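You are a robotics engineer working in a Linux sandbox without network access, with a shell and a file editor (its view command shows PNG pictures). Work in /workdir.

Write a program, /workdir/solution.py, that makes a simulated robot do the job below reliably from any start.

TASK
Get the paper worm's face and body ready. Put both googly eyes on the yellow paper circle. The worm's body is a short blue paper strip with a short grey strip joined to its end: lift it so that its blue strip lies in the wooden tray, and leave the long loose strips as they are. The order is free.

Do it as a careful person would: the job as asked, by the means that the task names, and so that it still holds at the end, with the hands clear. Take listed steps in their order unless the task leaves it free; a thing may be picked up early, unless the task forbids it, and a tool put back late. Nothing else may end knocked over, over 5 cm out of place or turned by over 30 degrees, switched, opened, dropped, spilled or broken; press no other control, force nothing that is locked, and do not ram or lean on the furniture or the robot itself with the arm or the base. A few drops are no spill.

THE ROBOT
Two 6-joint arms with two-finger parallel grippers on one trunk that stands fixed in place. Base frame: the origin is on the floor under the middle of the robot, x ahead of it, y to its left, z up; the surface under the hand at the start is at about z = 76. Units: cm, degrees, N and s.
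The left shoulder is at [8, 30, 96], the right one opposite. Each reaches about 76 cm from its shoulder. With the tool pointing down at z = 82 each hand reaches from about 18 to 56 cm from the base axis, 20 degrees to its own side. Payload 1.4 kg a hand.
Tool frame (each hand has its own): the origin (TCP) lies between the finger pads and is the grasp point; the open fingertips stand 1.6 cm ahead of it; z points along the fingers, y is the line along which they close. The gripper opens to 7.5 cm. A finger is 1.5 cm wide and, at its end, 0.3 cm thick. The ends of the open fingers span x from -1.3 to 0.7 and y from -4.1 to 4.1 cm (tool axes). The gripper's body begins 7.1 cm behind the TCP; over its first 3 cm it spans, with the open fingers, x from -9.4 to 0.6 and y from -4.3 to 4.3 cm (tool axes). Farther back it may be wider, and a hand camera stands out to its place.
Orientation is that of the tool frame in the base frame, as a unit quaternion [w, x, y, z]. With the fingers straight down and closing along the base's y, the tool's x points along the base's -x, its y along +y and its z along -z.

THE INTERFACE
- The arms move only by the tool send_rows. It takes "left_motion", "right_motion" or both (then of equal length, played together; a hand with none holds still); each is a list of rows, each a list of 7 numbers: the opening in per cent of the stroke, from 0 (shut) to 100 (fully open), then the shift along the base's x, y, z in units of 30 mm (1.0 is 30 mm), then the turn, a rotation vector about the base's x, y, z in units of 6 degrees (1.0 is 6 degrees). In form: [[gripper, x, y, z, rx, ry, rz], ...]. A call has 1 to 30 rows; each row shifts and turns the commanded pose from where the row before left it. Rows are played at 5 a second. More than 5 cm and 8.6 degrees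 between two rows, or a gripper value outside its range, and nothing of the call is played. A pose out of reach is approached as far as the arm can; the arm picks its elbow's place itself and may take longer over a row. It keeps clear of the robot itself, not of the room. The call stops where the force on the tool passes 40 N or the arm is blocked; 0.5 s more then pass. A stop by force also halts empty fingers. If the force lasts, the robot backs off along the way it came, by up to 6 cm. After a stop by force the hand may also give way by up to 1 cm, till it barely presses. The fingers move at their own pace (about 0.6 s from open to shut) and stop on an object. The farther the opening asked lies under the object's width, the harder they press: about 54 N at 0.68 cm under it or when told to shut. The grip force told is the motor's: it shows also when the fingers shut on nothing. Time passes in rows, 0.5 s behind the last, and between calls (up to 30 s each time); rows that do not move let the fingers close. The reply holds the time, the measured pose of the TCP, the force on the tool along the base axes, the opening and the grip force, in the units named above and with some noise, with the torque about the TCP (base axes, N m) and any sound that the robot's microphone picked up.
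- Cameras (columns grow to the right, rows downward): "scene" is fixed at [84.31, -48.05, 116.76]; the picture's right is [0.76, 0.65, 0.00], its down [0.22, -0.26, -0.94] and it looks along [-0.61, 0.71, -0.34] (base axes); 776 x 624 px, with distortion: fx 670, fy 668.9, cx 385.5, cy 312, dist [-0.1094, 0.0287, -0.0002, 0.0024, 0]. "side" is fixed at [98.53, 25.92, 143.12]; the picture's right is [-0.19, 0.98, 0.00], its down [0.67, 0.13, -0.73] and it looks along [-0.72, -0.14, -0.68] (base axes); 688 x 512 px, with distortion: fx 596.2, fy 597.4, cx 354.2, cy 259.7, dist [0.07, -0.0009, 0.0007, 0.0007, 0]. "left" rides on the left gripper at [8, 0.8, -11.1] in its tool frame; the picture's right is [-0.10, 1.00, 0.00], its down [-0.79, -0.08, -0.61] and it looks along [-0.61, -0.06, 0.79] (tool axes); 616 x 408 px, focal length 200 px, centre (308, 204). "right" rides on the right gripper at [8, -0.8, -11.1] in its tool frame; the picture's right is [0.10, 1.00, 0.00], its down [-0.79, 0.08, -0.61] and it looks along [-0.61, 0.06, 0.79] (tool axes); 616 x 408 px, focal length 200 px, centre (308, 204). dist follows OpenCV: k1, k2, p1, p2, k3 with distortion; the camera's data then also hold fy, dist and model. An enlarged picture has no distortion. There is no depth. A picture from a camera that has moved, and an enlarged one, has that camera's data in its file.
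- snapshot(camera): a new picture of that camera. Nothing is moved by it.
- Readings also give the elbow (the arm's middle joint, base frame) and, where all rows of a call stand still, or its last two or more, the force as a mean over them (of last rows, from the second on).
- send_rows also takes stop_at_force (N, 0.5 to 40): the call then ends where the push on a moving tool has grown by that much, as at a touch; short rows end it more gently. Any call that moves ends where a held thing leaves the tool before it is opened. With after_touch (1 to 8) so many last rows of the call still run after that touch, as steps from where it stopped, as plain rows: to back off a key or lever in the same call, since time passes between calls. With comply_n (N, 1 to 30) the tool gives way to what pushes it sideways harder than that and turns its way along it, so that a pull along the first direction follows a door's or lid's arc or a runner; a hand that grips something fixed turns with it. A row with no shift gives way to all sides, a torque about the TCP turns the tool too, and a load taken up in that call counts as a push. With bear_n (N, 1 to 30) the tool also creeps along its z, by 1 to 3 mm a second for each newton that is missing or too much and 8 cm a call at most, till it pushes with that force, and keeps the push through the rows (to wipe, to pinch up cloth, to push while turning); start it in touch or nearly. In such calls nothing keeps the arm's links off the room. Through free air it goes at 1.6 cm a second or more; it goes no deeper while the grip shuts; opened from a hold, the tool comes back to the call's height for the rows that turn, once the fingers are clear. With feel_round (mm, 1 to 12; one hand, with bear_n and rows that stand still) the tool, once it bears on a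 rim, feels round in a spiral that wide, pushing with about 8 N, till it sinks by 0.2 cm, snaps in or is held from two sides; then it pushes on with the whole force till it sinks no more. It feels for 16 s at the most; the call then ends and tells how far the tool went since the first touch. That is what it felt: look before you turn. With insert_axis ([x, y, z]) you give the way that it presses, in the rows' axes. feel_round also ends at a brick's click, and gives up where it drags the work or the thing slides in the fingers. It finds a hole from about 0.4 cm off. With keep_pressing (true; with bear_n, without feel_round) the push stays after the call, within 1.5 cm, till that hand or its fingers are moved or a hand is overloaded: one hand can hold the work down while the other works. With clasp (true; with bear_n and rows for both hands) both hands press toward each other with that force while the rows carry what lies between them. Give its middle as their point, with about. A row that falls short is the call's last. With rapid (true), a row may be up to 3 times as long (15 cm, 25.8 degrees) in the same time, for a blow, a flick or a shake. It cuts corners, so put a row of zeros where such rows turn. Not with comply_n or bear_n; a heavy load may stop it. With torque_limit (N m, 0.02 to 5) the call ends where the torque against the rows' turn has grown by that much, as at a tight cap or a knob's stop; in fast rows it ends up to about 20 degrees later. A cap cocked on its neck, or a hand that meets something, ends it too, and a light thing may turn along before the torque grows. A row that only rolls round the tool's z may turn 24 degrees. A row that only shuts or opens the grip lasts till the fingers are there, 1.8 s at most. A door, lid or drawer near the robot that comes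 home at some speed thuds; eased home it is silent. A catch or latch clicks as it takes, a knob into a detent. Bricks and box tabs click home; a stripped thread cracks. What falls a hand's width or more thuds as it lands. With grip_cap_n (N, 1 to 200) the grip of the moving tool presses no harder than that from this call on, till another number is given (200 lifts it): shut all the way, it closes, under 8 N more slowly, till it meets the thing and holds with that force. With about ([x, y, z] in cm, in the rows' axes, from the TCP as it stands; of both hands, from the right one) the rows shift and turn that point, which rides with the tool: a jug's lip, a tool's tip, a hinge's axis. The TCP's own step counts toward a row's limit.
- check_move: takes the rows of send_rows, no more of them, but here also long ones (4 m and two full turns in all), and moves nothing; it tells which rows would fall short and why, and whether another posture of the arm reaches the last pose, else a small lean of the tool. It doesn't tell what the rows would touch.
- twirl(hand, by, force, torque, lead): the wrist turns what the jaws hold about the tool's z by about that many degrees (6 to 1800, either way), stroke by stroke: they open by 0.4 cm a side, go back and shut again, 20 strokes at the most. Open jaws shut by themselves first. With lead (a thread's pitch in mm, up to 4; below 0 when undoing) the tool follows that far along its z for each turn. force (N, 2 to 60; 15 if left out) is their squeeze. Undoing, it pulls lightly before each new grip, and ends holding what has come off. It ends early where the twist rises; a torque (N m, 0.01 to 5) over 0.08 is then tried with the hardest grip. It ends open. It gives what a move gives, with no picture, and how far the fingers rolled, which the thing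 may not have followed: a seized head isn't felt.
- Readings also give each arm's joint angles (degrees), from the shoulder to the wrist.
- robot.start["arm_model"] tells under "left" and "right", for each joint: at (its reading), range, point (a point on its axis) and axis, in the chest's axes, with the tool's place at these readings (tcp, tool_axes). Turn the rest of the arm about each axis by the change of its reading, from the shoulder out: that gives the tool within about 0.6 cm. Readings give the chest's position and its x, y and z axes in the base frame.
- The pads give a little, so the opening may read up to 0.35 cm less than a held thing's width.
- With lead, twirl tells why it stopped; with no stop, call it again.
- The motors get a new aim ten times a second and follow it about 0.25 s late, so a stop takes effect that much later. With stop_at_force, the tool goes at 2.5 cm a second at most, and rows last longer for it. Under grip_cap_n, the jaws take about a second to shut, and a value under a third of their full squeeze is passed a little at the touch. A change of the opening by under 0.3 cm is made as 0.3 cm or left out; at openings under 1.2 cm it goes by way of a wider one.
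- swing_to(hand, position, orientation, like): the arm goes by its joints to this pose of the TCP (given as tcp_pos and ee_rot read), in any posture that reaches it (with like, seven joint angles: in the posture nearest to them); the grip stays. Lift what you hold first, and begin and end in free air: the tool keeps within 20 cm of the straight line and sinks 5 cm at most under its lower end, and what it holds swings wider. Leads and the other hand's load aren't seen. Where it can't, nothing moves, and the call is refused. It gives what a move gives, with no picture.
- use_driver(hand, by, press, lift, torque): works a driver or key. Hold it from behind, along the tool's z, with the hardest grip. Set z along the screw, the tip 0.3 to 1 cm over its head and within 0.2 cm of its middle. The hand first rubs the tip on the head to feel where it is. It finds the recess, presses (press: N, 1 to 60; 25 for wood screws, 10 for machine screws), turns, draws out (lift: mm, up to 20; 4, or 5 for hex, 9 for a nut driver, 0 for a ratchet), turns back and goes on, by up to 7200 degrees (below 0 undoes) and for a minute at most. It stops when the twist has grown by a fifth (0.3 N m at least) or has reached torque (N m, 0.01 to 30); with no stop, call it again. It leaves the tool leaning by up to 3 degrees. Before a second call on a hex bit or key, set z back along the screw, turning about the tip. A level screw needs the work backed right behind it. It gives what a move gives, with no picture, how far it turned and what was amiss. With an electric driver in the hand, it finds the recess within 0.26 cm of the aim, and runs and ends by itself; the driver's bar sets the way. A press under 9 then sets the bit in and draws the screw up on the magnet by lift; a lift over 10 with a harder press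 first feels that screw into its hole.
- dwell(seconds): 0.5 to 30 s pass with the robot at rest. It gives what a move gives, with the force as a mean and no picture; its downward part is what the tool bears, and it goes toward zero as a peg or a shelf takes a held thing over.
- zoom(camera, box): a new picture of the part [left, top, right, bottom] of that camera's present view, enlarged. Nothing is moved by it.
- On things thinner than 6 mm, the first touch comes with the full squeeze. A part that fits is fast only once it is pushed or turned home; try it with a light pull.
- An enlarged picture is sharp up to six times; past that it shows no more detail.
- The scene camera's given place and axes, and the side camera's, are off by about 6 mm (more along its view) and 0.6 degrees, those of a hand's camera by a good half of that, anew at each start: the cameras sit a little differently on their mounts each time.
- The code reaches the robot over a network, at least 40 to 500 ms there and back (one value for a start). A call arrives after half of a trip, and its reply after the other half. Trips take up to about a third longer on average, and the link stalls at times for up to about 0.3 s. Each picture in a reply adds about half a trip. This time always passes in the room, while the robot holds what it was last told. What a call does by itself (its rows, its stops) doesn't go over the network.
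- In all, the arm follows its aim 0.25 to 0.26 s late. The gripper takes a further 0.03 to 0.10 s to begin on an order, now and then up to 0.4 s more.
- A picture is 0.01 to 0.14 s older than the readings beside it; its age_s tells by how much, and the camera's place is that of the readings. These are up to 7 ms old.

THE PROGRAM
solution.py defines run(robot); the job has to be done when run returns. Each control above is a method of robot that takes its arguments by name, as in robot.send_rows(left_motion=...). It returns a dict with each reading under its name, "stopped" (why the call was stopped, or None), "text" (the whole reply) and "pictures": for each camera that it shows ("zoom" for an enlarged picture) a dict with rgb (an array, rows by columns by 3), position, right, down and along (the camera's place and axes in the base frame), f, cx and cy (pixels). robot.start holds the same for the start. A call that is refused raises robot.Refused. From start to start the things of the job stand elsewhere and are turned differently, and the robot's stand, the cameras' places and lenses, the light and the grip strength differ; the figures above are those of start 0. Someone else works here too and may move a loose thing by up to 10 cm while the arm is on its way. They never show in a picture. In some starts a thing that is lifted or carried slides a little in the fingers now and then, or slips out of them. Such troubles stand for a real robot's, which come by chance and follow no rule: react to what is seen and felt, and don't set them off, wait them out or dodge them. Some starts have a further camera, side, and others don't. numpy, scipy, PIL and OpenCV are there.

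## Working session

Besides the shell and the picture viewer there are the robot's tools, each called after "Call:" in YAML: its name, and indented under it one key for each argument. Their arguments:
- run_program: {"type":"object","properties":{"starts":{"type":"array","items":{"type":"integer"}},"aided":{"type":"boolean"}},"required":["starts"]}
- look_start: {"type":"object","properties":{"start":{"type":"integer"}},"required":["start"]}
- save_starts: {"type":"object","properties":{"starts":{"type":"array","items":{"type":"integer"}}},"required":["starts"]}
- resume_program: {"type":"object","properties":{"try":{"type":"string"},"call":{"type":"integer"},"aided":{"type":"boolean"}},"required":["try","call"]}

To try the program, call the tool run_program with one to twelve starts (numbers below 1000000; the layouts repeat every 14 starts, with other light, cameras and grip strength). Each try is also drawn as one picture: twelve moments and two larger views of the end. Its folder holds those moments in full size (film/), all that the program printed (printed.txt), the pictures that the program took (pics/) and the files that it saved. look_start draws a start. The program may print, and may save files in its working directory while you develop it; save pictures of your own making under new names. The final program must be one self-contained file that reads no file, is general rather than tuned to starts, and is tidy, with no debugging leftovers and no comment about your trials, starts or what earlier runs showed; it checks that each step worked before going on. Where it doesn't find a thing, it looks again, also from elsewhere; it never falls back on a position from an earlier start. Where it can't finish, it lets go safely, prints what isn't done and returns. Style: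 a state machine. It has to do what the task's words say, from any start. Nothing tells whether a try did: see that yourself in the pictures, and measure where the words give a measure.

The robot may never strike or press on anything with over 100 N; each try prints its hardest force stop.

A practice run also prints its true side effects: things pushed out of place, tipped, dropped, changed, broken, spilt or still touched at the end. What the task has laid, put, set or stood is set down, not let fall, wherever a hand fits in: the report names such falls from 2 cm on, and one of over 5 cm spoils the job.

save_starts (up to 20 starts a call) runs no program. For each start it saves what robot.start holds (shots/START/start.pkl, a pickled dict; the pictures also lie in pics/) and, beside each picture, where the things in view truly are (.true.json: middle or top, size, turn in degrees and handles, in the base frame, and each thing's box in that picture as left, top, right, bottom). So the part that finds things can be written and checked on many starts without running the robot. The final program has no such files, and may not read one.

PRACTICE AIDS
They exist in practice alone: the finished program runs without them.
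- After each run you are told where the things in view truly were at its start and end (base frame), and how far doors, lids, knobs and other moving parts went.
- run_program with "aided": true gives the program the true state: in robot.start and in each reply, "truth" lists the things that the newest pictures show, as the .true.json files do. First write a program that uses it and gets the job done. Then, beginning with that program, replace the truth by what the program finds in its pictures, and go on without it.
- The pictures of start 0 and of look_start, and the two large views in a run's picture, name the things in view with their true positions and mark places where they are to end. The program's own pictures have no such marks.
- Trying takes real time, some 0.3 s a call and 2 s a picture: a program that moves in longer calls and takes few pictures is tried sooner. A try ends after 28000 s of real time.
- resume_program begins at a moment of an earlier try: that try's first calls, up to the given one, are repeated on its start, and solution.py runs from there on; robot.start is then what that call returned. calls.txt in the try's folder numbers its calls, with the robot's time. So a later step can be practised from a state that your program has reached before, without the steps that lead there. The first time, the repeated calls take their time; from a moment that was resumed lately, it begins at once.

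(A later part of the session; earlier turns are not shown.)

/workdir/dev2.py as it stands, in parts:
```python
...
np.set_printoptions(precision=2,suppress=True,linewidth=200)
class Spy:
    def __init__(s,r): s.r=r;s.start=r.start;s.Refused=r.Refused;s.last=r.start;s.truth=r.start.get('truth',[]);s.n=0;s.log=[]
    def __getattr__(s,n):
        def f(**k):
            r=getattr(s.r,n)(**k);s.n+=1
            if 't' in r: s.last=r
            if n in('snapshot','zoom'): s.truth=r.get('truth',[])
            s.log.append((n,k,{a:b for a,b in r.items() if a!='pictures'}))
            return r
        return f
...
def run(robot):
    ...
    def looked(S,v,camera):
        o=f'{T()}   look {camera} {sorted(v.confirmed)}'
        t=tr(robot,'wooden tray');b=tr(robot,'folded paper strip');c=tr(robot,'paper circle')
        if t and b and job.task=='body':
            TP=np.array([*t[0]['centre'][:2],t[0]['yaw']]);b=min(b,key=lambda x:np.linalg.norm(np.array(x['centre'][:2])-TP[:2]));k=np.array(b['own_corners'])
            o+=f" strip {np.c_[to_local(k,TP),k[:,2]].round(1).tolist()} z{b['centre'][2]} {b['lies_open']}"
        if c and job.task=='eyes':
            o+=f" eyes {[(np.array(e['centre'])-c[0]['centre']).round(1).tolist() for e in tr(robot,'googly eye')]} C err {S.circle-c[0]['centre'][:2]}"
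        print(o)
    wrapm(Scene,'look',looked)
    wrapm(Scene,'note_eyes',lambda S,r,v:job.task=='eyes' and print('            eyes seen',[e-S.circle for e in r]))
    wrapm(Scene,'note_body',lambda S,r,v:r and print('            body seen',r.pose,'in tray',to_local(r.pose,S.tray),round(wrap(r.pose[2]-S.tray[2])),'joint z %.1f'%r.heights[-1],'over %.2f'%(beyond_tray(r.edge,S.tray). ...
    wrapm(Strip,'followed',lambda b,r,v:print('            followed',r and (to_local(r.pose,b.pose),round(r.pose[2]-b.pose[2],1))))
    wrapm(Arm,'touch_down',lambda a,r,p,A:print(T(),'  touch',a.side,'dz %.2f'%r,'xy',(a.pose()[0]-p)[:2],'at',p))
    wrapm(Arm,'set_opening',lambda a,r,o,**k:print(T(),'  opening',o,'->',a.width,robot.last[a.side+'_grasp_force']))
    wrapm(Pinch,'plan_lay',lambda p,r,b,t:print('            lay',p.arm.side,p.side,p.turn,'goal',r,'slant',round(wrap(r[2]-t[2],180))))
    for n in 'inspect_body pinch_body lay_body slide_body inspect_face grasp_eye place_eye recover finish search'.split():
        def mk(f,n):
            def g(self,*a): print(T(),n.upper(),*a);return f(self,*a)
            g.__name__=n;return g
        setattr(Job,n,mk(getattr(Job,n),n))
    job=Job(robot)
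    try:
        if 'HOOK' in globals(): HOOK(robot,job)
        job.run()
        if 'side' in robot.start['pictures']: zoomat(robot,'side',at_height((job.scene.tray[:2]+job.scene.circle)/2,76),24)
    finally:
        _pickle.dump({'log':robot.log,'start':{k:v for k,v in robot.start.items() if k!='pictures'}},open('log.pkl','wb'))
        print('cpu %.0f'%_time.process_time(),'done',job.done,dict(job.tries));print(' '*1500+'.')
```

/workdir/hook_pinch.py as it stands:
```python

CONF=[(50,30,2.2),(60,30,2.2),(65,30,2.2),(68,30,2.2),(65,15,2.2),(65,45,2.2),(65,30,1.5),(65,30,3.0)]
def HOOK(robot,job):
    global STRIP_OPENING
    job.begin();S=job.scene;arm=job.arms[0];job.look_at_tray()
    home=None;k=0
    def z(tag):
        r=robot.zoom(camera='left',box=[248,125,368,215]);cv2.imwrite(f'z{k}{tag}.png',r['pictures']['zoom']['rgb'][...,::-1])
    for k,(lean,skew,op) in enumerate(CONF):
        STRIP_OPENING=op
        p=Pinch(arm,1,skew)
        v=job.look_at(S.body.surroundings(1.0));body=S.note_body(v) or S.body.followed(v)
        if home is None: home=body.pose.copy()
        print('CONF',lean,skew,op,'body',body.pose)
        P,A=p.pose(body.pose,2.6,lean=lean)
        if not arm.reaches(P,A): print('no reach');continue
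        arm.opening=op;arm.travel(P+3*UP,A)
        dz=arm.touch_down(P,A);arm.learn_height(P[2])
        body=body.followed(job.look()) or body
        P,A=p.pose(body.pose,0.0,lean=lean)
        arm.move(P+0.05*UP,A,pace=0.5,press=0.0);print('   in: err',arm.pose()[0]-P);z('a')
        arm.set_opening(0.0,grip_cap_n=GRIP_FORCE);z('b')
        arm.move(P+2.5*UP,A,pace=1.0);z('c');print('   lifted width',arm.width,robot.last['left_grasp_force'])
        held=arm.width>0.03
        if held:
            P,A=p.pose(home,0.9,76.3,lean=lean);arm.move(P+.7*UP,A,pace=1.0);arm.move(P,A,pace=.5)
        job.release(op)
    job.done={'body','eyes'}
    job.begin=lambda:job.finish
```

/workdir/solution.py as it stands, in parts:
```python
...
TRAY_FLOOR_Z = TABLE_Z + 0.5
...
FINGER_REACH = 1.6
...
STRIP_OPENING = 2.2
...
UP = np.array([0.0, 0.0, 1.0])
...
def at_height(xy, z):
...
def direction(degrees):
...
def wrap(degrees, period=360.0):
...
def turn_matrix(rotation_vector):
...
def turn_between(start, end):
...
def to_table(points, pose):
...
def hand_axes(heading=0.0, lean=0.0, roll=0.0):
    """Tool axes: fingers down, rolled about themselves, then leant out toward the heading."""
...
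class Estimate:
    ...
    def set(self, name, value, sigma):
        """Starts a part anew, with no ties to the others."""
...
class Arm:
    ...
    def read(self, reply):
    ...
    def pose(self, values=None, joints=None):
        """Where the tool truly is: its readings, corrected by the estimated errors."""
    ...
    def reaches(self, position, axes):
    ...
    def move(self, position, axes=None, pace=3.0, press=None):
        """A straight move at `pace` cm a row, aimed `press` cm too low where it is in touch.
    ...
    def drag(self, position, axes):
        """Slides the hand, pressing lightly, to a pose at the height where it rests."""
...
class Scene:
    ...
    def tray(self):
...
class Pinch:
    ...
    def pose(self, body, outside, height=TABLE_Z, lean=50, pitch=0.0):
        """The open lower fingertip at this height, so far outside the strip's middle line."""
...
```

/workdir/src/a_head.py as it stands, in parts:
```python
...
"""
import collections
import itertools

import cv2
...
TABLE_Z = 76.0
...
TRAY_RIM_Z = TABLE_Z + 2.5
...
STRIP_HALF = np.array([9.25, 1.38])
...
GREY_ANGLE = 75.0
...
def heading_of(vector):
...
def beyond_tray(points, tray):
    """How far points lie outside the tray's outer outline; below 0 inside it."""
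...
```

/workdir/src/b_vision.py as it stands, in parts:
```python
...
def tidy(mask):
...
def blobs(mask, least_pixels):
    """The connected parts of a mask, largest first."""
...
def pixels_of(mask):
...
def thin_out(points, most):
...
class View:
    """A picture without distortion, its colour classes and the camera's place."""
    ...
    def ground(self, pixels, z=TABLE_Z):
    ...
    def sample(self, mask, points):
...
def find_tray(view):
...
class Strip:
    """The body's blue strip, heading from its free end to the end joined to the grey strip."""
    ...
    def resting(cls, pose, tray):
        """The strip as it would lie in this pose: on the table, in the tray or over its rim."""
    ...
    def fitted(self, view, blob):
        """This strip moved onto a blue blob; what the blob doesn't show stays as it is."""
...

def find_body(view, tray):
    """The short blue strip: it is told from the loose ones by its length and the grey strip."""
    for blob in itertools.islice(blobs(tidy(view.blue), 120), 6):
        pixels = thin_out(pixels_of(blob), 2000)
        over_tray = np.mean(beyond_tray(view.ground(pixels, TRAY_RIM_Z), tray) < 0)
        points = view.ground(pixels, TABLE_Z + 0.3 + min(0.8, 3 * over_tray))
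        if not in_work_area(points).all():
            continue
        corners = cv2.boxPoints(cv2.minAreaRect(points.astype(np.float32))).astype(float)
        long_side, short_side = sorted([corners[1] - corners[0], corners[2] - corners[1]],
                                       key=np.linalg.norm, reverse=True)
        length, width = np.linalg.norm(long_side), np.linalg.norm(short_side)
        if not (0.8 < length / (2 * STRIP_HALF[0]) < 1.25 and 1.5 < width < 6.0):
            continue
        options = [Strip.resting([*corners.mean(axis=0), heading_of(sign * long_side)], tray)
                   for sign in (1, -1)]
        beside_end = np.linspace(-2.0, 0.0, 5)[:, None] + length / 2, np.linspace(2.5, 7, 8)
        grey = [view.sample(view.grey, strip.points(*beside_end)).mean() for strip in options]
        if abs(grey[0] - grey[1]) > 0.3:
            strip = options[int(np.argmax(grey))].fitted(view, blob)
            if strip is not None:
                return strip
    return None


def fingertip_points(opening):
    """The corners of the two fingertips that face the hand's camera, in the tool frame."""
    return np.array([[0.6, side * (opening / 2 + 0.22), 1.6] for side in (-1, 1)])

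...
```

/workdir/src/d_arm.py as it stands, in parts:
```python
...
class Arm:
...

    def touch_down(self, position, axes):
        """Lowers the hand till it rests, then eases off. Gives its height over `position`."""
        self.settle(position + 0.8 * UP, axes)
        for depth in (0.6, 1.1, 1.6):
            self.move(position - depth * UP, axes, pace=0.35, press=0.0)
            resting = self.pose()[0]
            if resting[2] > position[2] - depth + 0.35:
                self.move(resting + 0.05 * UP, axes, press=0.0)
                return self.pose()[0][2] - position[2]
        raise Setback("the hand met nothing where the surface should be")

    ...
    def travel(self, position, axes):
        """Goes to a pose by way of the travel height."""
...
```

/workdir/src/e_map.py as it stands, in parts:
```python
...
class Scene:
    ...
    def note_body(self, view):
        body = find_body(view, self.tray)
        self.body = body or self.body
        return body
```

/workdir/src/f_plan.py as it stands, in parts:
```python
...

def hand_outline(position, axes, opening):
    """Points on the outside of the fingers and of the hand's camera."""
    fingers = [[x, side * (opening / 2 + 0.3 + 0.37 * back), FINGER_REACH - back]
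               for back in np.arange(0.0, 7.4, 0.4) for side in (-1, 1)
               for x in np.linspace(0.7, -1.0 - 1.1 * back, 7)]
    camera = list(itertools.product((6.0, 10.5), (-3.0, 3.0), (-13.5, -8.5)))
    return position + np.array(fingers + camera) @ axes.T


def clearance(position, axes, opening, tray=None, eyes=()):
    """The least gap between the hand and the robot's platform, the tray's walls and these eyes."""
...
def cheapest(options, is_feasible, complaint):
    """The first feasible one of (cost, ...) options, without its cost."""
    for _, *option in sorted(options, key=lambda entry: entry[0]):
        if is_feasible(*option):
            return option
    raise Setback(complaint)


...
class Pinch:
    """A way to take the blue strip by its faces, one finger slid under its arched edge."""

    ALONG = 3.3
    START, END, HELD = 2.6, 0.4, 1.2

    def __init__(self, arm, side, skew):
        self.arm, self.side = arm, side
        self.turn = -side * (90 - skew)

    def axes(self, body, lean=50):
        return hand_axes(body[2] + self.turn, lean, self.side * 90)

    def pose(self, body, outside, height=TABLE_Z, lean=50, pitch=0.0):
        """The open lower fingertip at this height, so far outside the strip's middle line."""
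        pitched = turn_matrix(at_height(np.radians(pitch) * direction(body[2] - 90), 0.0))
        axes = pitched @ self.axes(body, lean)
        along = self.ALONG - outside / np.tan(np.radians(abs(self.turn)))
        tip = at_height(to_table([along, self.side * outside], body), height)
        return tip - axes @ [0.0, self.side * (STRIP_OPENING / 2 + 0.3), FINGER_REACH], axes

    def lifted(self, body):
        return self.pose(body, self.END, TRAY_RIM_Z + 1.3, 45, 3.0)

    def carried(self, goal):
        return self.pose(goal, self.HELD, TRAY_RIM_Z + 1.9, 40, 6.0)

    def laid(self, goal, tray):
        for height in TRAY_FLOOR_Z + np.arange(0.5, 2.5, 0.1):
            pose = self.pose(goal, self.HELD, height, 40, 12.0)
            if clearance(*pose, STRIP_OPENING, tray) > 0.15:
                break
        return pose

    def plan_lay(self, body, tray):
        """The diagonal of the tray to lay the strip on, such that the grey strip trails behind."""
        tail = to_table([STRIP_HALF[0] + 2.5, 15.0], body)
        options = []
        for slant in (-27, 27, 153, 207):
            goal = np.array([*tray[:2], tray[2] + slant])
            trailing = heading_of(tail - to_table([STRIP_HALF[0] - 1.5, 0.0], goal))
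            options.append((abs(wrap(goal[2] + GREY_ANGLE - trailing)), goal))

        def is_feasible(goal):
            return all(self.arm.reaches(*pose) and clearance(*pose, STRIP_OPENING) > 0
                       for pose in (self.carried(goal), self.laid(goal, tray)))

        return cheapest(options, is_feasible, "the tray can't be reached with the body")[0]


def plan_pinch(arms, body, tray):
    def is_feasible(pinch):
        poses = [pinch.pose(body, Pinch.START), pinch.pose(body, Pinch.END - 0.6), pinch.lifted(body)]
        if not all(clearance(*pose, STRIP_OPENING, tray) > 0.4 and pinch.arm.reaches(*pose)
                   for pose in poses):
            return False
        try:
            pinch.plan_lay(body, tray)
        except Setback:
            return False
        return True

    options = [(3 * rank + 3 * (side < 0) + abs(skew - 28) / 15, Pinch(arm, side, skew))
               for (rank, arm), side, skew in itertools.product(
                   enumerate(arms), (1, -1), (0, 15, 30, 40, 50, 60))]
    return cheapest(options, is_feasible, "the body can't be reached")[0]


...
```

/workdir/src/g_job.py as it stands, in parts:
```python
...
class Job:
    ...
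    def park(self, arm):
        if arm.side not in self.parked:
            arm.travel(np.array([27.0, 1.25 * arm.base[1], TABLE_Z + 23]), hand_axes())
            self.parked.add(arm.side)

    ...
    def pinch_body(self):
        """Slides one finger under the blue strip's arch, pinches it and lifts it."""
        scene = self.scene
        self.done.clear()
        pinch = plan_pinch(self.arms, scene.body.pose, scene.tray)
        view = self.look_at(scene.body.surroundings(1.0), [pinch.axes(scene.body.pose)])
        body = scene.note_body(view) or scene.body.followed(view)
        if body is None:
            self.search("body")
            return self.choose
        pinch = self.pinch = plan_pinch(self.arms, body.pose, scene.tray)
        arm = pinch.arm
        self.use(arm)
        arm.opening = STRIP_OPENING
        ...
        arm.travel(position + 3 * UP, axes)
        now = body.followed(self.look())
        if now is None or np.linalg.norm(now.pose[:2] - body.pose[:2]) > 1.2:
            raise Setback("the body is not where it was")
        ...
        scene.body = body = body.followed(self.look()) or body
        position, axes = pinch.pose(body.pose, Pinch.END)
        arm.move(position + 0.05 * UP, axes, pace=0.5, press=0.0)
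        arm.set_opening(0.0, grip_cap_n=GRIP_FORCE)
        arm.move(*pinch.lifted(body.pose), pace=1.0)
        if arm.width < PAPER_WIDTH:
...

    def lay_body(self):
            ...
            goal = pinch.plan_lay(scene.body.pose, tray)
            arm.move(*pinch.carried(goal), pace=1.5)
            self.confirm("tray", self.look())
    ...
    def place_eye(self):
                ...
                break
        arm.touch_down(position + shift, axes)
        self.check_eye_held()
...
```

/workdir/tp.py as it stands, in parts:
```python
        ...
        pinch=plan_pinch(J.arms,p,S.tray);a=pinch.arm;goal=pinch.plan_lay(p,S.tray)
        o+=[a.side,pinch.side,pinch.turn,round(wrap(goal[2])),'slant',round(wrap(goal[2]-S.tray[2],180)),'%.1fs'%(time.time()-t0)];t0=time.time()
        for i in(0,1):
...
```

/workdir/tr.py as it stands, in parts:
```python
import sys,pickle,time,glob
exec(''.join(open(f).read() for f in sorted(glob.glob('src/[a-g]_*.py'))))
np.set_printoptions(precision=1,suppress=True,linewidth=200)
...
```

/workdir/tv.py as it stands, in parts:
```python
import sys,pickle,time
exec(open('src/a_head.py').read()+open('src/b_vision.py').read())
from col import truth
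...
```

```bash
cd /workdir && grep -E 'CONF|touch|in:|lifted|reach' runs/013_start1/printed.txt | cut -c1-120; D=runs/013_start1; python mont.py v/a.png 6 300 $(for k in 0 1 2 3 4 5 6 7; do for t in a b c; do echo $D/z$k$t.png; done; done)
```

```text
CONF 50 30 2.2 body [57.98 12.03  8.18]
 14  24.5   touch left dz 0.23 xy [0.14 0.01] at [59.19 15.12 78.1 ]
   in: err [-0.22  0.19  0.05]
   lifted width 0.16 13.0
CONF 60 30 2.2 body [58.46 10.65 14.31]
 35  55.5   touch left dz 0.27 xy [ 0.11 -0.07] at [59.08 14.1  78.01]
   in: err [-0.08  0.18  0.27]
   lifted width 0.0 20.2
CONF 65 30 2.2 body [60.1   8.93 21.79]
 56  85.8   touch left dz -0.03 xy [ 0.27 -0.16] at [60.13 12.54 77.95]
   in: err [ 0.12  0.09 -0.09]
   lifted width 0.16 8.8
CONF 68 30 2.2 body [58.01 11.91 13.05]
 75 115.8   touch left dz -0.11 xy [ 0.25 -0.12] at [58.52 15.55 77.9 ]
   in: err [0.14 0.12 0.1 ]
   lifted width 0.16 12.5
CONF 65 15 2.2 body [57.97 11.75 13.29]
 98 148.0   touch left dz 0.17 xy [-0.12 -0.07] at [59.5  15.64 77.95]
   in: err [-0.08  0.12  0.04]
   lifted width 0.16 12.2
CONF 65 45 2.2 body [58.49 11.35  8.07]
117 177.2   touch left dz 0.00 xy [0.16 0.06] at [58.13 14.53 77.95]
   in: err [0.11 0.   0.37]
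   lifted width 0.0 0.0
CONF 65 30 1.5 body [60.32  9.46 16.23]
137 207.4   touch left dz -0.02 xy [-0.02 -0.18] at [60.6  13.16 77.63]
   in: err [0.03 0.06 0.1 ]
   lifted width 0.14 31.2
CONF 65 30 3.0 body [58.1  11.87 13.91]
159 239.2   touch left dz -0.07 xy [-0.25 -0.14] at [58.74 15.32 78.31]
   in: err [-0.2  -0.01  0.02]
   lifted width 0.16 20.1
```

View /workdir/v/a.png

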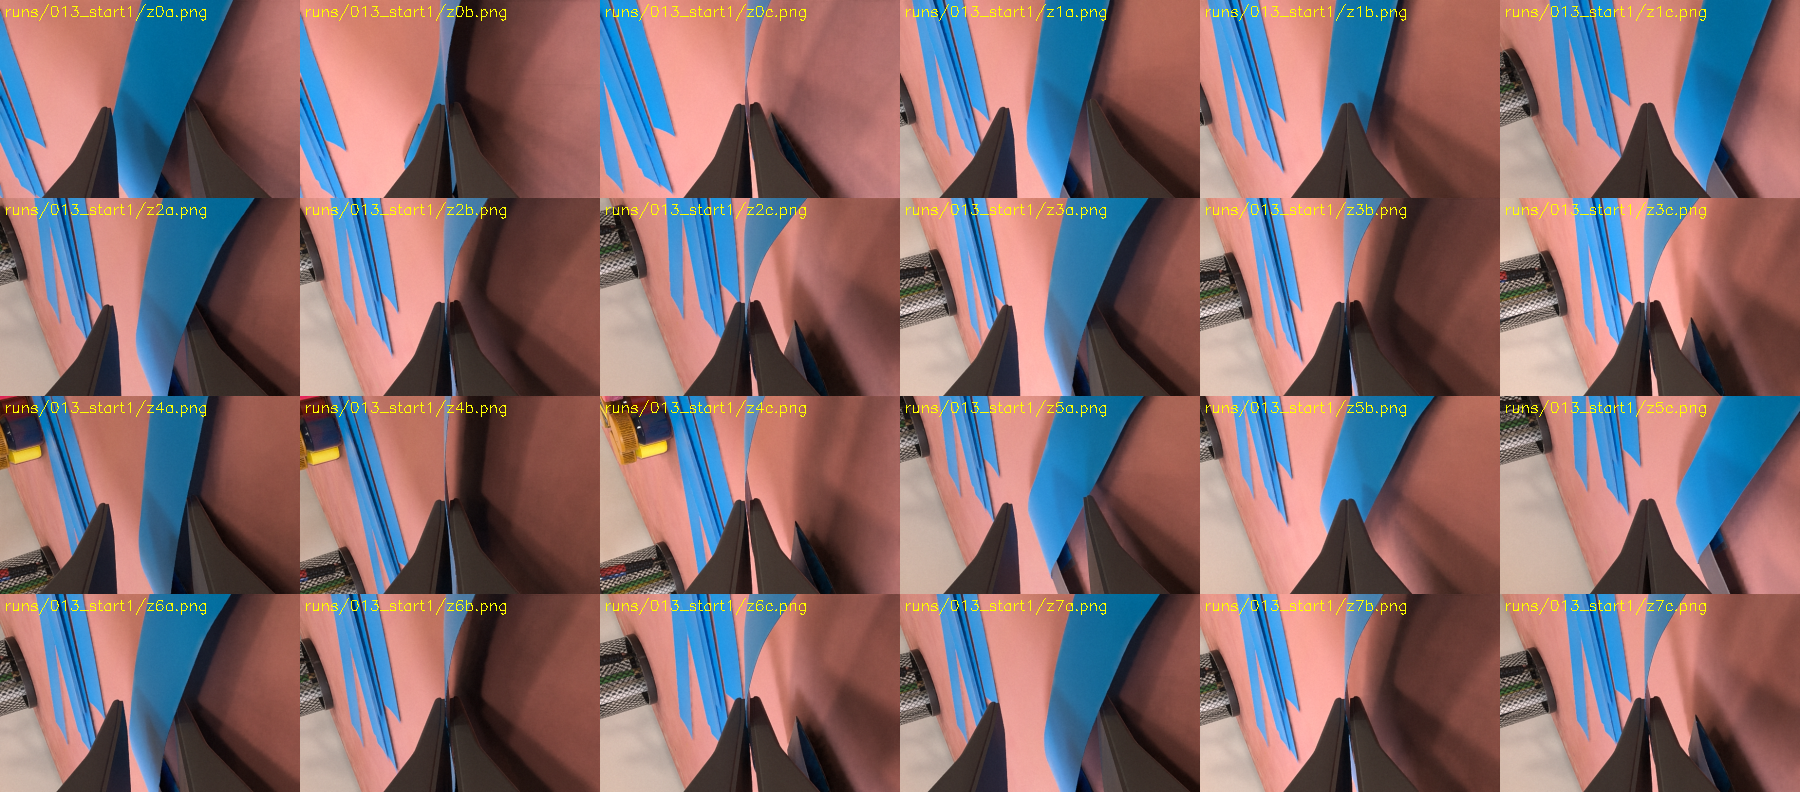

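```bash
cd /workdir && python - <<'E'
s=open('hook_pinch.py').read()
s=s.replace("CONF=[(50,30,2.2),(60,30,2.2),(65,30,2.2),(68,30,2.2),(65,15,2.2),(65,45,2.2),(65,30,1.5),(65,30,3.0)]","CONF=[(65,40,2.2),(65,45,2.2),(68,40,2.2),(71,40,2.6),(65,50,2.2),(68,45,1.6)]")
s=s.replace("arm.move(P+0.05*UP,A,pace=0.5,press=0.0);","arm.drag(P,A);")
s=s.replace("print('   in: err',arm.pose()[0]-P)","print('   in: err',arm.pose()[0]-P,robot.last['left_wrist_force'],np.degrees(turn_between(A,arm.pose()[1])))")
open('hook_pinch.py','w').write(s)
E
cat src/*.py dev2.py hook_pinch.py > solution.py
```

```text
(no output)
```

Call:
run_program:
  starts: [4]
  aided: true

```text
start 4: the program ran to its end; ended at 279 s after 145 calls; force stops 0; side effects: none; picture: runs/014_start4/film.png
truly, at the start (base frame, cm): googly eye middle [39.0, 7.0, 76.2], turned -90.0 degrees; paper circle middle [48.0, 3.0, 76.0], its own corners [[46.1, 4.9, 76.0], [46.1, 1.1, 76.0], [49.9, 1.1, 76.0], [49.9, 4.9, 76.0]], 100% lying open; googly eye middle [39.0, -1.0, 76.2], turned -90.0 degrees; folded paper strip middle [69.4, 16.8, 76.4], its own corners [[58.7, 14.1, 76.0], [73.9, 16.1, 76.2], [77.1, 19.5, 76.3], [58.6, 16.8, 76.1]], 94% lying open; wooden tray top [47.0, 19.4, 76.5], turned -165.0 degrees; wooden tray middle [47.0, 19.4, 77.2], turned -165.0 degrees; pen cap middle [59.6, 50.5, 76.6], turned -171.0 degrees; glue cap middle [69.0, -17.0, 83.4], turned -90.0 degrees; glue stick middle [69.0, -17.0, 80.3], turned -90.0 degrees; felt pen middle [58.8, 55.9, 76.6], turned -171.0 degrees; glue stick knob middle [69.0, -17.0, 76.6], turned to -0.0 degrees (shut 0.0, open 360.0); paper strip middle [73.8, 30.9, 76.1], its own corners [[88.7, 29.7, 76.2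], [59.4, 34.6, 76.2], [58.9, 31.9, 76.1], [88.2, 27.1, 76.1]], 100% lying open; paper strip middle [74.1, 31.8, 76.1], its own corners [[89.0, 32.9, 76.3], [59.3, 33.1, 76.1], [59.3, 30.5, 76.1], [89.0, 30.7, 76.2]], 100% lying open; paper strip middle [74.1, 34.6, 76.0], its own corners [[89.0, 35.7, 76.1], [59.3, 35.9, 76.1], [59.3, 33.3, 76.1], [89.0, 33.1, 76.1]], 100% lying open; paper strip middle [74.1, 37.3, 76.1], its own corners [[89.0, 38.1, 76.1], [59.3, 38.5, 76.2], [59.3, 36.0, 76.2], [89.0, 35.9, 76.1]], 100% lying open; paper strip middle [73.6, 38.2, 76.1], its own corners [[88.0, 41.2, 76.1], [58.7, 37.5, 76.1], [59.1, 34.9, 76.3], [88.6, 38.6, 76.0]], 100% lying open
truly, at the end (base frame, cm): googly eye middle [39.0, 7.0, 76.2], turned -90.0 degrees; paper circle middle [48.0, 3.0, 76.0], its own corners [[46.1, 4.9, 76.0], [46.1, 1.1, 76.0], [49.9, 1.1, 76.0], [49.9, 4.9, 76.0]], 100% lying open; googly eye middle [39.0, -1.0, 76.2], turned -90.0 degrees; folded paper strip middle [68.0, 16.3, 77.1], its own corners [[57.6, 12.8, 78.0], [72.5, 16.0, 76.2], [75.4, 19.5, 76.3], [57.3, 15.4, 78.9]], 93% lying open; wooden tray top [47.0, 19.4, 76.5], turned -165.0 degrees; wooden tray middle [47.0, 19.4, 77.2], turned -165.0 degrees; paper slip middle [61.5, -37.0, 76.0], its own corners [[57.4, -32.0, 76.0], [58.2, -42.5, 76.0], [65.6, -42.0, 76.0], [64.8, -31.5, 76.0]], 100% lying open; pen cap middle [59.6, 50.5, 76.6], turned -171.0 degrees; wooden disc middle [63.0, -48.0, 76.3], turned -90.0 degrees; felt pen middle [58.8, 55.9, 76.6], turned -171.0 degrees
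truly, parts that move: glue stick knob turns from 0 (shut) to 360 (open) degrees: -0 at the start, -0 to -0 on the way, -0 at the end
], [-10.6, 6.3, 76.1]] z76.4 0.96
            followed (array([0.02, 0.14]), np.float64(-1.1))
   in: err [-0.02  0.   -0.04] [-6.6, 0.9, 2.8] [ 0.03 -0.69  0.07]
113 215.8   opening 0.0 -> 0.17 11.8
   lifted width 0.17 11.4
119 225.1   opening 2.2 -> 2.16 0.1
123 234.4   look left ['circle'] strip [[-9.3, 10.6, 76.0], [-24.6, 10.3, 76.2], [-28.1, 7.3, 76.3], [-9.4, 7.8, 76.1]] z76.4 0.95
            body seen [67.37 15.57 17.23] in tray [-18.66   9.2 ] -178 joint z 76.5 over 18.46
CONF 68 45 1.6 body [67.37 15.57 17.23]
129 248.7   touch left dz 0.00 xy [ 0.18 -0.12] at [66.32 18.76 77.62]
130 248.7   look left [] strip [[-9.3, 10.6, 76.0], [-24.6, 10.3, 76.2], [-28.1, 7.3, 76.3], [-9.4, 7.8, 76.1]] z76.4 0.95
            followed (array([0.18, 0.25]), np.float64(-1.1))
   in: err [ 0.09 -0.05 -0.08] [1.1, -0.3, 1.7] [-0.34 -0.57 -0.03]
135 258.5   opening 0.0 -> 0.17 11.1
   lifted width 0.17 11.1
141 268.2   opening 1.6 -> 1.56 0.1
142 270.8 FINISH
cpu 5 done {'eyes', 'body'} {}
                                                                                                                                                                                                                                                                                                                                                                                                                                                                                                                                                                                                                                                                                                                                                                                                                                                                                                                                                                                                                                                                                                                                                                                                                                                                                                                   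                                                                                                                                                                                                                                         .
```

```bash
cd /workdir && D=runs/014_start4; grep -E 'CONF|touch|in:|lifted|reach' $D/printed.txt | cut -c1-120; python mont.py v/a.png 6 300 $(for k in 0 1 2 3 4 5; do for t in a b c; do echo $D/z$k$t.png; done; done)
```

```text
CONF 65 40 2.2 body [67.62 16.52  8.12]
 13  28.3   touch left dz 0.24 xy [ 0.15 -0.33] at [67.72 19.83 77.95]
   in: err [ 0.13 -0.25  0.12] [10.8, 1.4, -2.6] [ 0.15 -0.98 -0.23]
   lifted width 0.17 10.8
CONF 65 45 2.2 body [68.46 15.66 17.83]
 36  71.2   touch left dz 0.40 xy [ 0.57 -0.16] at [67.57 18.74 77.95]
   in: err [-0.04 -0.08  0.05] [7.3, 0.2, -2.5] [-0.27 -0.75  0.07]
   lifted width 0.17 13.6
CONF 68 40 2.2 body [67.47 16.05 16.18]
 60 116.6   touch left dz -0.06 xy [ 0.22 -0.19] at [67.02 19.39 77.9 ]
   in: err [ 0.02  0.05 -0.01] [5.4, 0.3, -3.2] [-0.23 -0.54 -0.04]
   lifted width 0.17 11.5
CONF 71 40 2.6 body [68.49 16.55 10.82]
 84 161.9   touch left dz 0.18 xy [ 0.17 -0.12] at [68.34 19.94 78.03]
   in: err [0.18 0.05 0.22] [0.6, -0.2, 1.7] [-0.06 -1.15  0.16]
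   lifted width 0.17 10.8
CONF 65 50 2.2 body [68.29 16.61 11.69]
108 206.7   touch left dz 0.09 xy [ 0.19 -0.2 ] at [67.2  19.61 77.95]
   in: err [-0.02  0.   -0.04] [-6.6, 0.9, 2.8] [ 0.03 -0.69  0.07]
   lifted width 0.17 11.4
CONF 68 45 1.6 body [67.37 15.57 17.23]
129 248.7   touch left dz 0.00 xy [ 0.18 -0.12] at [66.32 18.76 77.62]
   in: err [ 0.09 -0.05 -0.08] [1.1, -0.3, 1.7] [-0.34 -0.57 -0.03]
   lifted width 0.17 11.1
```

View /workdir/v/a.png

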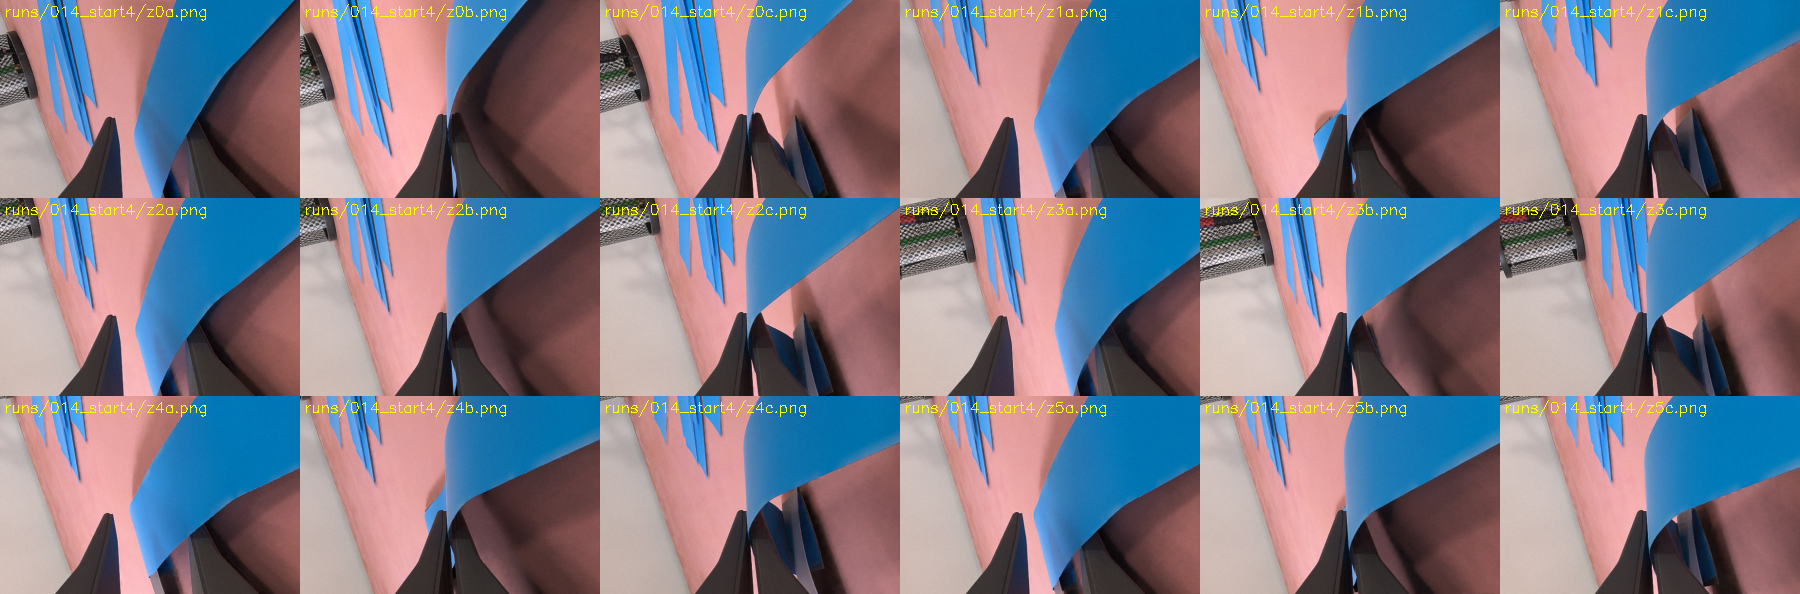

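```bash
cd /workdir && python - <<'E'
import pickle,numpy as np
np.set_printoptions(precision=0,suppress=True,linewidth=200)
o=[]
for s in range(40):
    d=pickle.load(open(f'shots/{s}/start.pkl','rb'));P=d['pictures']
    o.append(f"{s}:{np.array(P['scene']['position'])}{np.array(P['side']['position'])}")
for i in range(0,40,4): print('   '.join(o[i:i+4]))
print(np.array([pickle.load(open(f'shots/{s}/start.pkl','rb'))['chest position'] for s in range(40)]).std(0))
E
```

```text
0:[ 84. -48. 117.][ 99.  26. 143.]   1:[ 90. -37. 119.][ 12. -63. 119.]   2:[ 79. -48. 113.][  6.  74. 132.]   3:[ 94. -34. 107.][ -3.  72. 131.]
4:[ 45. -67. 106.][ 90. -35. 134.]   5:[ 84.  -9. 146.][ 12.  68. 146.]   6:[ 90.  71. 111.][104. -17. 133.]   7:[100. -25. 133.][ 46.  68. 133.]
8:[-11.  82. 115.][ 98. -19. 131.]   9:[ 29. -59. 109.][ 90.  -3. 137.]   10:[ 74. -50. 116.][ 92.  54. 134.]   11:[ 37. -60. 122.][ 93. -46. 105.]
12:[ 91. -37. 115.][ 40. -67. 105.]   13:[ 24. -68. 115.][ 91.  23. 142.]   14:[ 19. -65. 107.][ 77. -51. 122.]   15:[  0. -61. 112.][ 77. -25. 146.]
16:[ 31. -65. 107.][ 83.  49. 139.]   17:[ 67. -17. 156.][ 84. -45. 107.]   18:[ 23. -59. 120.][ 89. -17. 147.]   19:[ 40. -62. 108.][ -4.  66. 138.]
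20:[ 93. -36. 131.][ 45. -67. 111.]   21:[ 16. -66. 109.][ 97.  -0. 147.]   22:[ 45. -61. 104.][ 87. -31. 134.]   23:[  8.  89. 121.][ 90.  -5. 136.]
24:[ 83. -44. 116.][ 11.  83. 135.]   25:[ 82. -18. 151.][ 49. -63. 115.]   26:[ 48. -63. 117.][ 19. -79. 218.]   27:[ 70. -53. 125.][ 95.  38. 135.]
28:[ 93. -44. 107.][  6. -61. 107.]   29:[ 79. -24. 145.][ 21.  62. 145.]   30:[ 89. -36. 118.][  9. -59. 118.]   31:[ 93. -33. 116.][ -1.  68. 137.]
32:[ 75.  60. 142.][ 88. -20. 146.]   33:[ 71. -16. 153.][ -2.  74. 129.]   34:[ 50. -66. 113.][102. -39. 106.]   35:[106. -32. 115.][ 74.  44. 151.]
36:[ 44. -59. 113.][ 79. -15. 153.]   37:[ 33.  92. 118.][ 80. -18. 140.]   38:[ 93. -21. 132.][-55.  70. 148.]   39:[105. -24. 121.][ 96.  36. 143.]
[0. 0. 0.]
```

```bash
cd /workdir && cat > tb2.py <<'E'
import sys,pickle,json,glob
exec(''.join(open(f).read() for f in sorted(glob.glob('src/[a-g]_*.py'))))
np.set_printoptions(precision=1,suppress=True,linewidth=200)
def load(f):
    p=json.load(open(f.replace('.png','.json')));p['rgb']=cv2.imread(f)[...,::-1];return p
for f in ['035_left','037_left','041_left','044_left']:
    v=View(load(f'runs/012_start9/pics/{f}.png'));t=find_tray(v).pose
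    print(f,v.position,t,find_body(v,t))
    for blob in itertools.islice(blobs(tidy(v.blue),120),2):
        pixels = thin_out(pixels_of(blob), 2000)
        over_tray = np.mean(beyond_tray(v.ground(pixels, TRAY_RIM_Z), t) < 0)
        if over_tray<.1: continue
        points = v.ground(pixels, TABLE_Z + 0.3 + min(0.8, 3 * over_tray))
        corners = cv2.boxPoints(cv2.minAreaRect(points.astype(np.float32))).astype(float)
        long_side, short_side = sorted([corners[1] - corners[0], corners[2] - corners[1]],key=np.linalg.norm, reverse=True)
        length, width = np.linalg.norm(long_side), np.linalg.norm(short_side)
        options = [Strip.resting([*corners.mean(axis=0), heading_of(sign * long_side)], t) for sign in (1, -1)]
        beside_end = np.linspace(-2.0, 0.0, 5)[:, None] + length / 2, np.linspace(2.5, 7, 8)
        print('  ',length,width,[v.sample(v.grey, s.points(*beside_end)).mean() for s in options],[s.fitted(v,blob) is not None for s in options])
    o=load(f'runs/012_start9/pics/{f}.png')['rgb'][...,::-1].copy();o[v.grey]=(0,255,0);cv2.imwrite(f'v/{f}.png',o)
E
python tb2.py; python mont.py v/a.png 2 500 v/035_left.png v/037_left.png
```

```text
035_left [ 17.5  30.  112.5] [34.3 28.5 93.7] None
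   21.385813037133442 3.618035017937098 [np.float64(0.0), np.float64(0.0)] [True, False]
037_left [31.6 28.5 98.6] [32.9 28.8 94.8] None
   20.008824493521658 3.7646354383157496 [np.float64(0.0), np.float64(0.0)] [True, True]
041_left [ 21.4  10.9 109.9] [34.  27.  94.8] None
   17.74243681166161 3.6255594999951692 [np.float64(0.2), np.float64(0.0)] [True, True]
044_left [ 31.4  23.9 112.1] [33.5 28.7 93.9] None
   18.553698294965123 3.4983097531823804 [np.float64(0.0), np.float64(0.0)] [True, True]
```

View /workdir/v/a.png

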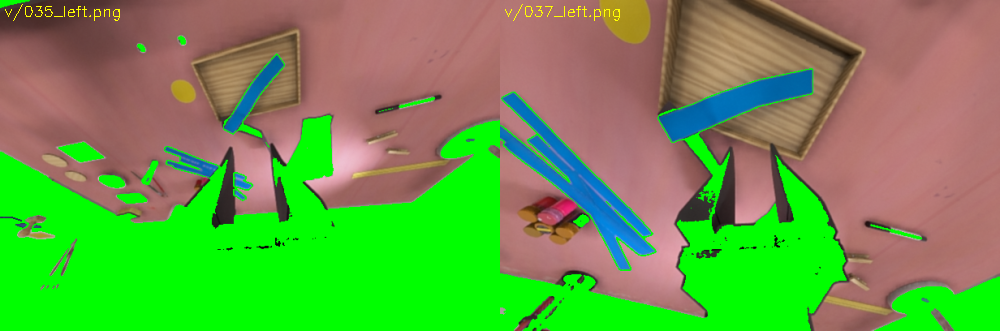

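```bash
cd /workdir && python - <<'E'
import re
def sub(f,a,b,n=1):
    s=open(f).read();assert s.count(a)>=1,(f,a);open(f,'w').write(s.replace(a,b) if n==0 else s.replace(a,b,n))
sub('src/b_vision.py','''def find_body(view, tray):
    """The short blue strip: it is told from the loose ones by its length and the grey strip."""''','''def find_body(view, tray, last=None):
    """The short blue strip: it is told from the loose ones by its length and the grey strip.

    Where the grey strip doesn't show, the place where it was last known stands in for that.
    """''')
sub('src/b_vision.py','''        if abs(grey[0] - grey[1]) > 0.3:
            strip = options[int(np.argmax(grey))].fitted(view, blob)
            if strip is not None:
                return strip
''','''        if abs(grey[0] - grey[1]) > 0.3:
            strip = options[int(np.argmax(grey))]
        elif last and (over_tray > 0.1 or np.linalg.norm(options[0].pose[:2] - last.pose[:2]) < 4):
            strip = min(options, key=lambda option: abs(wrap(option.pose[2] - last.pose[2])))
        else:
            continue
        strip = strip.fitted(view, blob)
        if strip is not None:
            return strip
''')
sub('src/e_map.py','find_body(view, self.tray)','find_body(view, self.tray, self.body)')
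sub('src/f_plan.py','''def hand_outline(position, axes, opening):
    """Points on the outside of the fingers and of the hand's camera."""''','''def box_sides(x_range, half_width, z_range):
    return list(itertools.product(np.arange(*x_range), (-half_width, half_width), np.arange(*z_range)))


GRIPPER_WRIST_AND_CAMERA = np.array(box_sides((-9.4, 1.0), 4.5, (-10.1, -7.0))
                                    + box_sides((-8.4, 0.0), 4.0, (-20.0, -10.0))
                                    + box_sides((1.0, 10.5), 2.4, (-13.5, -9.0)))


def hand_outline(position, axes, opening):
    """Points on the outside of the hand."""''')
sub('src/f_plan.py','''    camera = list(itertools.product((6.0, 10.5), (-3.0, 3.0), (-13.5, -8.5)))
    return position + np.array(fingers + camera) @ axes.T''','''    return position + np.vstack([fingers, GRIPPER_WRIST_AND_CAMERA]) @ axes.T''')
s=open('src/f_plan.py').read()
a=s.index('    ALONG = 3.3');b=s.index('    def plan_lay')
s=s[:a]+'''    ALONG = 3.3
    START, END, HELD = 2.6, 0.2, 1.1

    def __init__(self, arm, side, skew, lean):
        self.arm, self.side, self.skew, self.lean = arm, side, skew, lean

    def pose(self, body, outside, height=TABLE_Z, lean=None, pitch=0.0):
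        """The open lower fingertip at this height, so far outside the strip's middle line.

        A pitch raises the joint, which a skew hand would otherwise bend down.
        """
        pitched = turn_matrix(at_height(np.radians(pitch) * direction(body[2] - 90), 0.0))
        axes = pitched @ hand_axes(body[2] - self.side * (90 - self.skew), lean or self.lean,
                                   self.side * 90)
        along = self.ALONG - (outside - self.HELD) * np.tan(np.radians(self.skew))
        tip = at_height(to_table([along, self.side * outside], body), height)
        return tip - axes @ [0.0, self.side * (STRIP_OPENING / 2 + 0.3), FINGER_REACH], axes

    def carried(self, body):
        return self.pose(body, self.HELD, TRAY_RIM_Z + 2.3, self.lean, 6.0 + self.skew / 5)

    def laid(self, goal, tray):
        for height, lean in itertools.product(TRAY_FLOOR_Z + np.arange(0.5, 2.5, 0.2), (55, 50, 45)):
            pose = self.pose(goal, self.HELD, height, lean, 12.0)
            if clearance(*pose, STRIP_OPENING, tray) > 0.25:
                break
        return pose

'''+s[b:]
s=s.replace("pinch.pose(body, Pinch.END - 0.6), pinch.lifted(body)]","pinch.pose(body, Pinch.END - 0.6),\n                 pinch.carried(body)]")
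s=s.replace('''    options = [(3 * rank + 3 * (side < 0) + abs(skew - 28) / 15, Pinch(arm, side, skew))
               for (rank, arm), side, skew in itertools.product(
                   enumerate(arms), (1, -1), (0, 15, 30, 40, 50, 60))]''','''    options = [(3 * rank + 3 * (side < 0) + abs(skew - 22) / 15 + (65 - lean) / 8,
                Pinch(arm, side, skew, lean))
               for (rank, arm), side, skew, lean in itertools.product(
                   enumerate(arms), (1, -1), (0, 12, 24, 32, 40, 48, 56), (65, 57, 50))]''')
open('src/f_plan.py','w').write(s)
sub('src/g_job.py',"arm.travel(np.array([27.0, 1.25 * arm.base[1], TABLE_Z + 23]), hand_axes())","arm.travel(np.array([30.0, arm.base[1], TABLE_Z + 40]), hand_axes(lean=40))")
sub('src/g_job.py',"[pinch.axes(scene.body.pose)])","[pinch.pose(scene.body.pose, 0)[1]])")
sub('src/g_job.py','''        position, axes = pinch.pose(body.pose, Pinch.END)
        arm.move(position + 0.05 * UP, axes, pace=0.5, press=0.0)
''','''        arm.drag(*pinch.pose(body.pose, Pinch.END))
''')
sub('src/g_job.py',"arm.move(*pinch.lifted(body.pose), pace=1.0)","arm.move(*pinch.carried(body.pose), pace=1.0)")
sub('src/g_job.py',"arm.touch_down(position + shift, axes)","arm.touch_down(position + shift, axes, ease=0.2)")
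sub('src/d_arm.py','def touch_down(self, position, axes):','def touch_down(self, position, axes, ease=0.05):')
sub('src/d_arm.py','''                self.move(resting + 0.05 * UP, axes, press=0.0)
                return self.pose()[0][2] - position[2]''','''                self.move(resting + ease * UP, axes, press=0.0)
                return self.pose()[0][2] - position[2]''')
sub('dev2.py',"lambda a,r,p,A:print","lambda a,r,p,A,**k:print")
sub('dev2.py',"p.arm.side,p.side,p.turn,","p.arm.side,p.side,p.skew,p.lean,")
sub('dev2.py',"        print(o)\n","""        print(o)
        p=dict(robot.pic);p['rgb']=cv2.imencode('.png',p['rgb'])[1]
        VIEWS.append(dict(n=robot.n,camera=camera,pic=p,position=v.position,axes=v.axes,tray=S.tray,circle=S.circle,truth=robot.truth,task=job.task,body=S.body and S.body.pose,confirmed=set(v.confirmed)))
""")
sub('dev2.py',"            if 't' in r: s.last=r\n","            if 't' in r: s.last=r\n            if n=='snapshot': s.pic=r['pictures'][k['camera']]\n")
sub('dev2.py',"class Spy:","VIEWS=[]\nclass Spy:")
sub('dev2.py',"{'log':robot.log,","{'views':VIEWS,'log':robot.log,")
sub('tp.py','pinch.turn','pinch.skew,pinch.lean')
E
python tp.py; cat src/*.py dev2.py > solution.py
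```

```text
0 left 1 48 50 -66 slant 27 0.5s | left 10 3.4 -40 5.1 0.1s | left 10 3.4 -50 6.3 0.1s | left 4.5 0.2s
1 left 1 24 65 -30 slant -27 0.0s | left 0 3.4 -60 3.7 0.0s | left 0 3.4 -50 2.4 0.0s | left 4.5 0.2s
2 left 1 24 57 -61 slant 27 0.2s | left 0 3.4 -40 1.5 0.0s | left 0 3.4 -50 3.1 0.0s | left 4.5 0.2s
3 left 1 24 50 -60 slant 27 0.4s | left 0 3.4 -40 1.3 0.0s | left 0 3.4 -50 3.1 0.0s | left 4.5 0.2s
4 left 1 40 65 -12 slant -27 0.0s | left 10 3.4 -40 6.5 0.1s | left 10 3.4 -60 0.9 0.1s | left 4.5 0.2s
5 left 1 24 65 17 slant 27 0.0s | left 0 3.4 -40 2.1 0.0s | left 0 3.4 -50 3.0 0.0s | left 4.5 0.2s
6 left 1 40 65 -25 slant -27 0.0s | left 20 3.4 -50 8.7 0.7s | left 20 3.4 -40 5.6 0.5s | left 4.5 0.2s
7 left 1 40 57 40 slant -27 0.2s | left 20 3.4 -50 3.7 0.7s | left 20 3.4 -50 7.8 0.9s | left 4.5 0.2s
8 left 1 24 65 36 slant 27 0.1s | left 0 3.4 -40 7.4 0.0s | left 0 3.4 -30 6.7 0.0s | left 4.5 0.2s
9 left 1 32 50 -57 slant 27 0.5s | left 0 2.4 -80 0.6 0.4s | left 0 3.4 -80 1.4 0.0s | left 4.5 0.2s
10 left 1 12 65 68 slant -27 0.1s | left 0 3.4 -40 2.1 0.0s | left 0 3.4 -50 3.1 0.0s | left 4.5 0.2s
11 left 1 56 65 -52 slant 27 0.1s | left 10 3.4 -50 0.9 0.1s | left 10 3.4 -40 5.8 0.1s | left 4.5 0.2s
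12 left 1 24 57 -56 slant 27 0.2s | left 0 3.4 -60 3.9 0.0s | left 0 3.4 -50 2.7 0.0s | left 4.5 0.2s
13 left 1 24 65 -16 slant 27 0.0s | left 0 3.4 -60 3.6 0.1s | left 0 3.4 -60 3.6 0.1s | left 4.5 0.2s
```

```bash
cd /workdir && python - <<'E'
s=open('src/f_plan.py').read()
a=s.index('    def carried');b=s.index('    options = [(3 * rank + 3 * (side < 0)')
s=s[:a]+'''    def fits(self, position, axes, tray, gap=0.3):
        return clearance(position, axes, STRIP_OPENING, tray) > gap and self.arm.reaches(position, axes)

    def carried(self, body, tray):
        """Above the rim, with the hand as flat as it can be, so that the strip hangs least."""
        options = [(-lean, *self.pose(body, self.HELD, TRAY_RIM_Z + 2.3 + (65 - lean) / 15, lean,
                                      6.0 + self.skew / 5)) for lean in (65, 58, 50, 42)]
        return cheapest(options, lambda *pose: self.fits(*pose, tray), "the body can't be carried")

    def laid(self, goal, tray):
        options = [(height - lean / 30, *self.pose(goal, self.HELD, TRAY_FLOOR_Z + height, lean, 12.0))
                   for height in np.arange(0.5, 2.5, 0.2) for lean in (55, 50, 45, 40)]
        return cheapest(options, lambda *pose: self.fits(*pose, tray), "the body can't be laid")

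    def plan_lay(self, body, tray):
        """The diagonal of the tray to lay the strip on, such that the grey strip trails behind."""
        tail = to_table([STRIP_HALF[0] + 2.5, 15.0], body)
        options = []
        for slant in (-27, 27, 153, 207):
            goal = np.array([*tray[:2], tray[2] + slant])
            trailing = heading_of(tail - to_table([STRIP_HALF[0] - 1.5, 0.0], goal))
            options.append((abs(wrap(goal[2] + GREY_ANGLE - trailing)), goal))
        return cheapest(options, lambda goal: self.carried(goal, tray) and self.laid(goal, tray),
                        "the tray can't be reached with the body")[0]


def plan_pinch(arms, body, tray):
    def is_feasible(pinch):
        slide = [pinch.pose(body, outside) for outside in (Pinch.START, Pinch.END - 0.6)]
        return all(pinch.fits(*pose, tray, 0.4) for pose in slide) \\
            and pinch.carried(body, tray) and pinch.plan_lay(body, tray).size

'''+s[b:]
s=s.replace('''        if is_feasible(*option):
            return option
''','''        with contextlib.suppress(Setback):
            if is_feasible(*option):
                return option
''')
open('src/f_plan.py','w').write(s)
s=open('src/a_head.py').read().replace('import collections\n','import collections\nimport contextlib\n');open('src/a_head.py','w').write(s)
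s=open('src/g_job.py').read().replace('pinch.carried(body.pose)','pinch.carried(body.pose, scene.tray)').replace('pinch.carried(goal)','pinch.carried(goal, tray)');open('src/g_job.py','w').write(s)
s=open('tp.py').read().replace("'slant',","'leans',[round(np.degrees(np.arccos(-q[1][2,2]))) for q in (pinch.carried(goal,S.tray),pinch.laid(goal,S.tray))],'h %.1f'%((lambda P,A:(P+A@[0,1.4,1.6])[2]-76.5)(*pinch.laid(goal,S.tray))),'slant',");open('tp.py','w').write(s)
E
python tp.py | cut -d'|' -f1; cat src/*.py dev2.py > solution.py
```

```text
0 left 1 24 65 60 leans [47, 46] h 1.5 slant -27 0.2s 
1 left 1 24 65 -30 leans [70, 51] h 0.5 slant -27 0.0s 
2 left 1 24 65 -61 leans [55, 46] h 0.7 slant 27 0.1s 
3 left 1 24 65 -60 leans [55, 46] h 0.7 slant 27 0.1s 
4 left 1 40 65 -12 leans [74, 53] h 0.5 slant -27 0.0s 
5 left 1 24 65 -37 leans [63, 51] h 0.5 slant -27 0.0s 
6 left 1 40 65 -25 leans [74, 53] h 0.5 slant -27 0.0s 
7 left 1 32 65 40 leans [65, 52] h 0.5 slant -27 0.1s 
8 left 1 24 65 -18 leans [55, 51] h 0.5 slant -27 0.0s 
9 left 1 24 65 -57 leans [47, 46] h 0.7 slant 27 0.1s 
10 left 1 24 65 68 leans [55, 51] h 0.5 slant -27 0.1s 
11 left 1 40 65 -52 leans [52, 48] h 0.9 slant 27 0.1s 
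12 left 1 24 65 -56 leans [63, 46] h 0.7 slant 27 0.1s 
13 left 1 24 65 -70 leans [47, 51] h 0.5 slant -27 0.1s 
```

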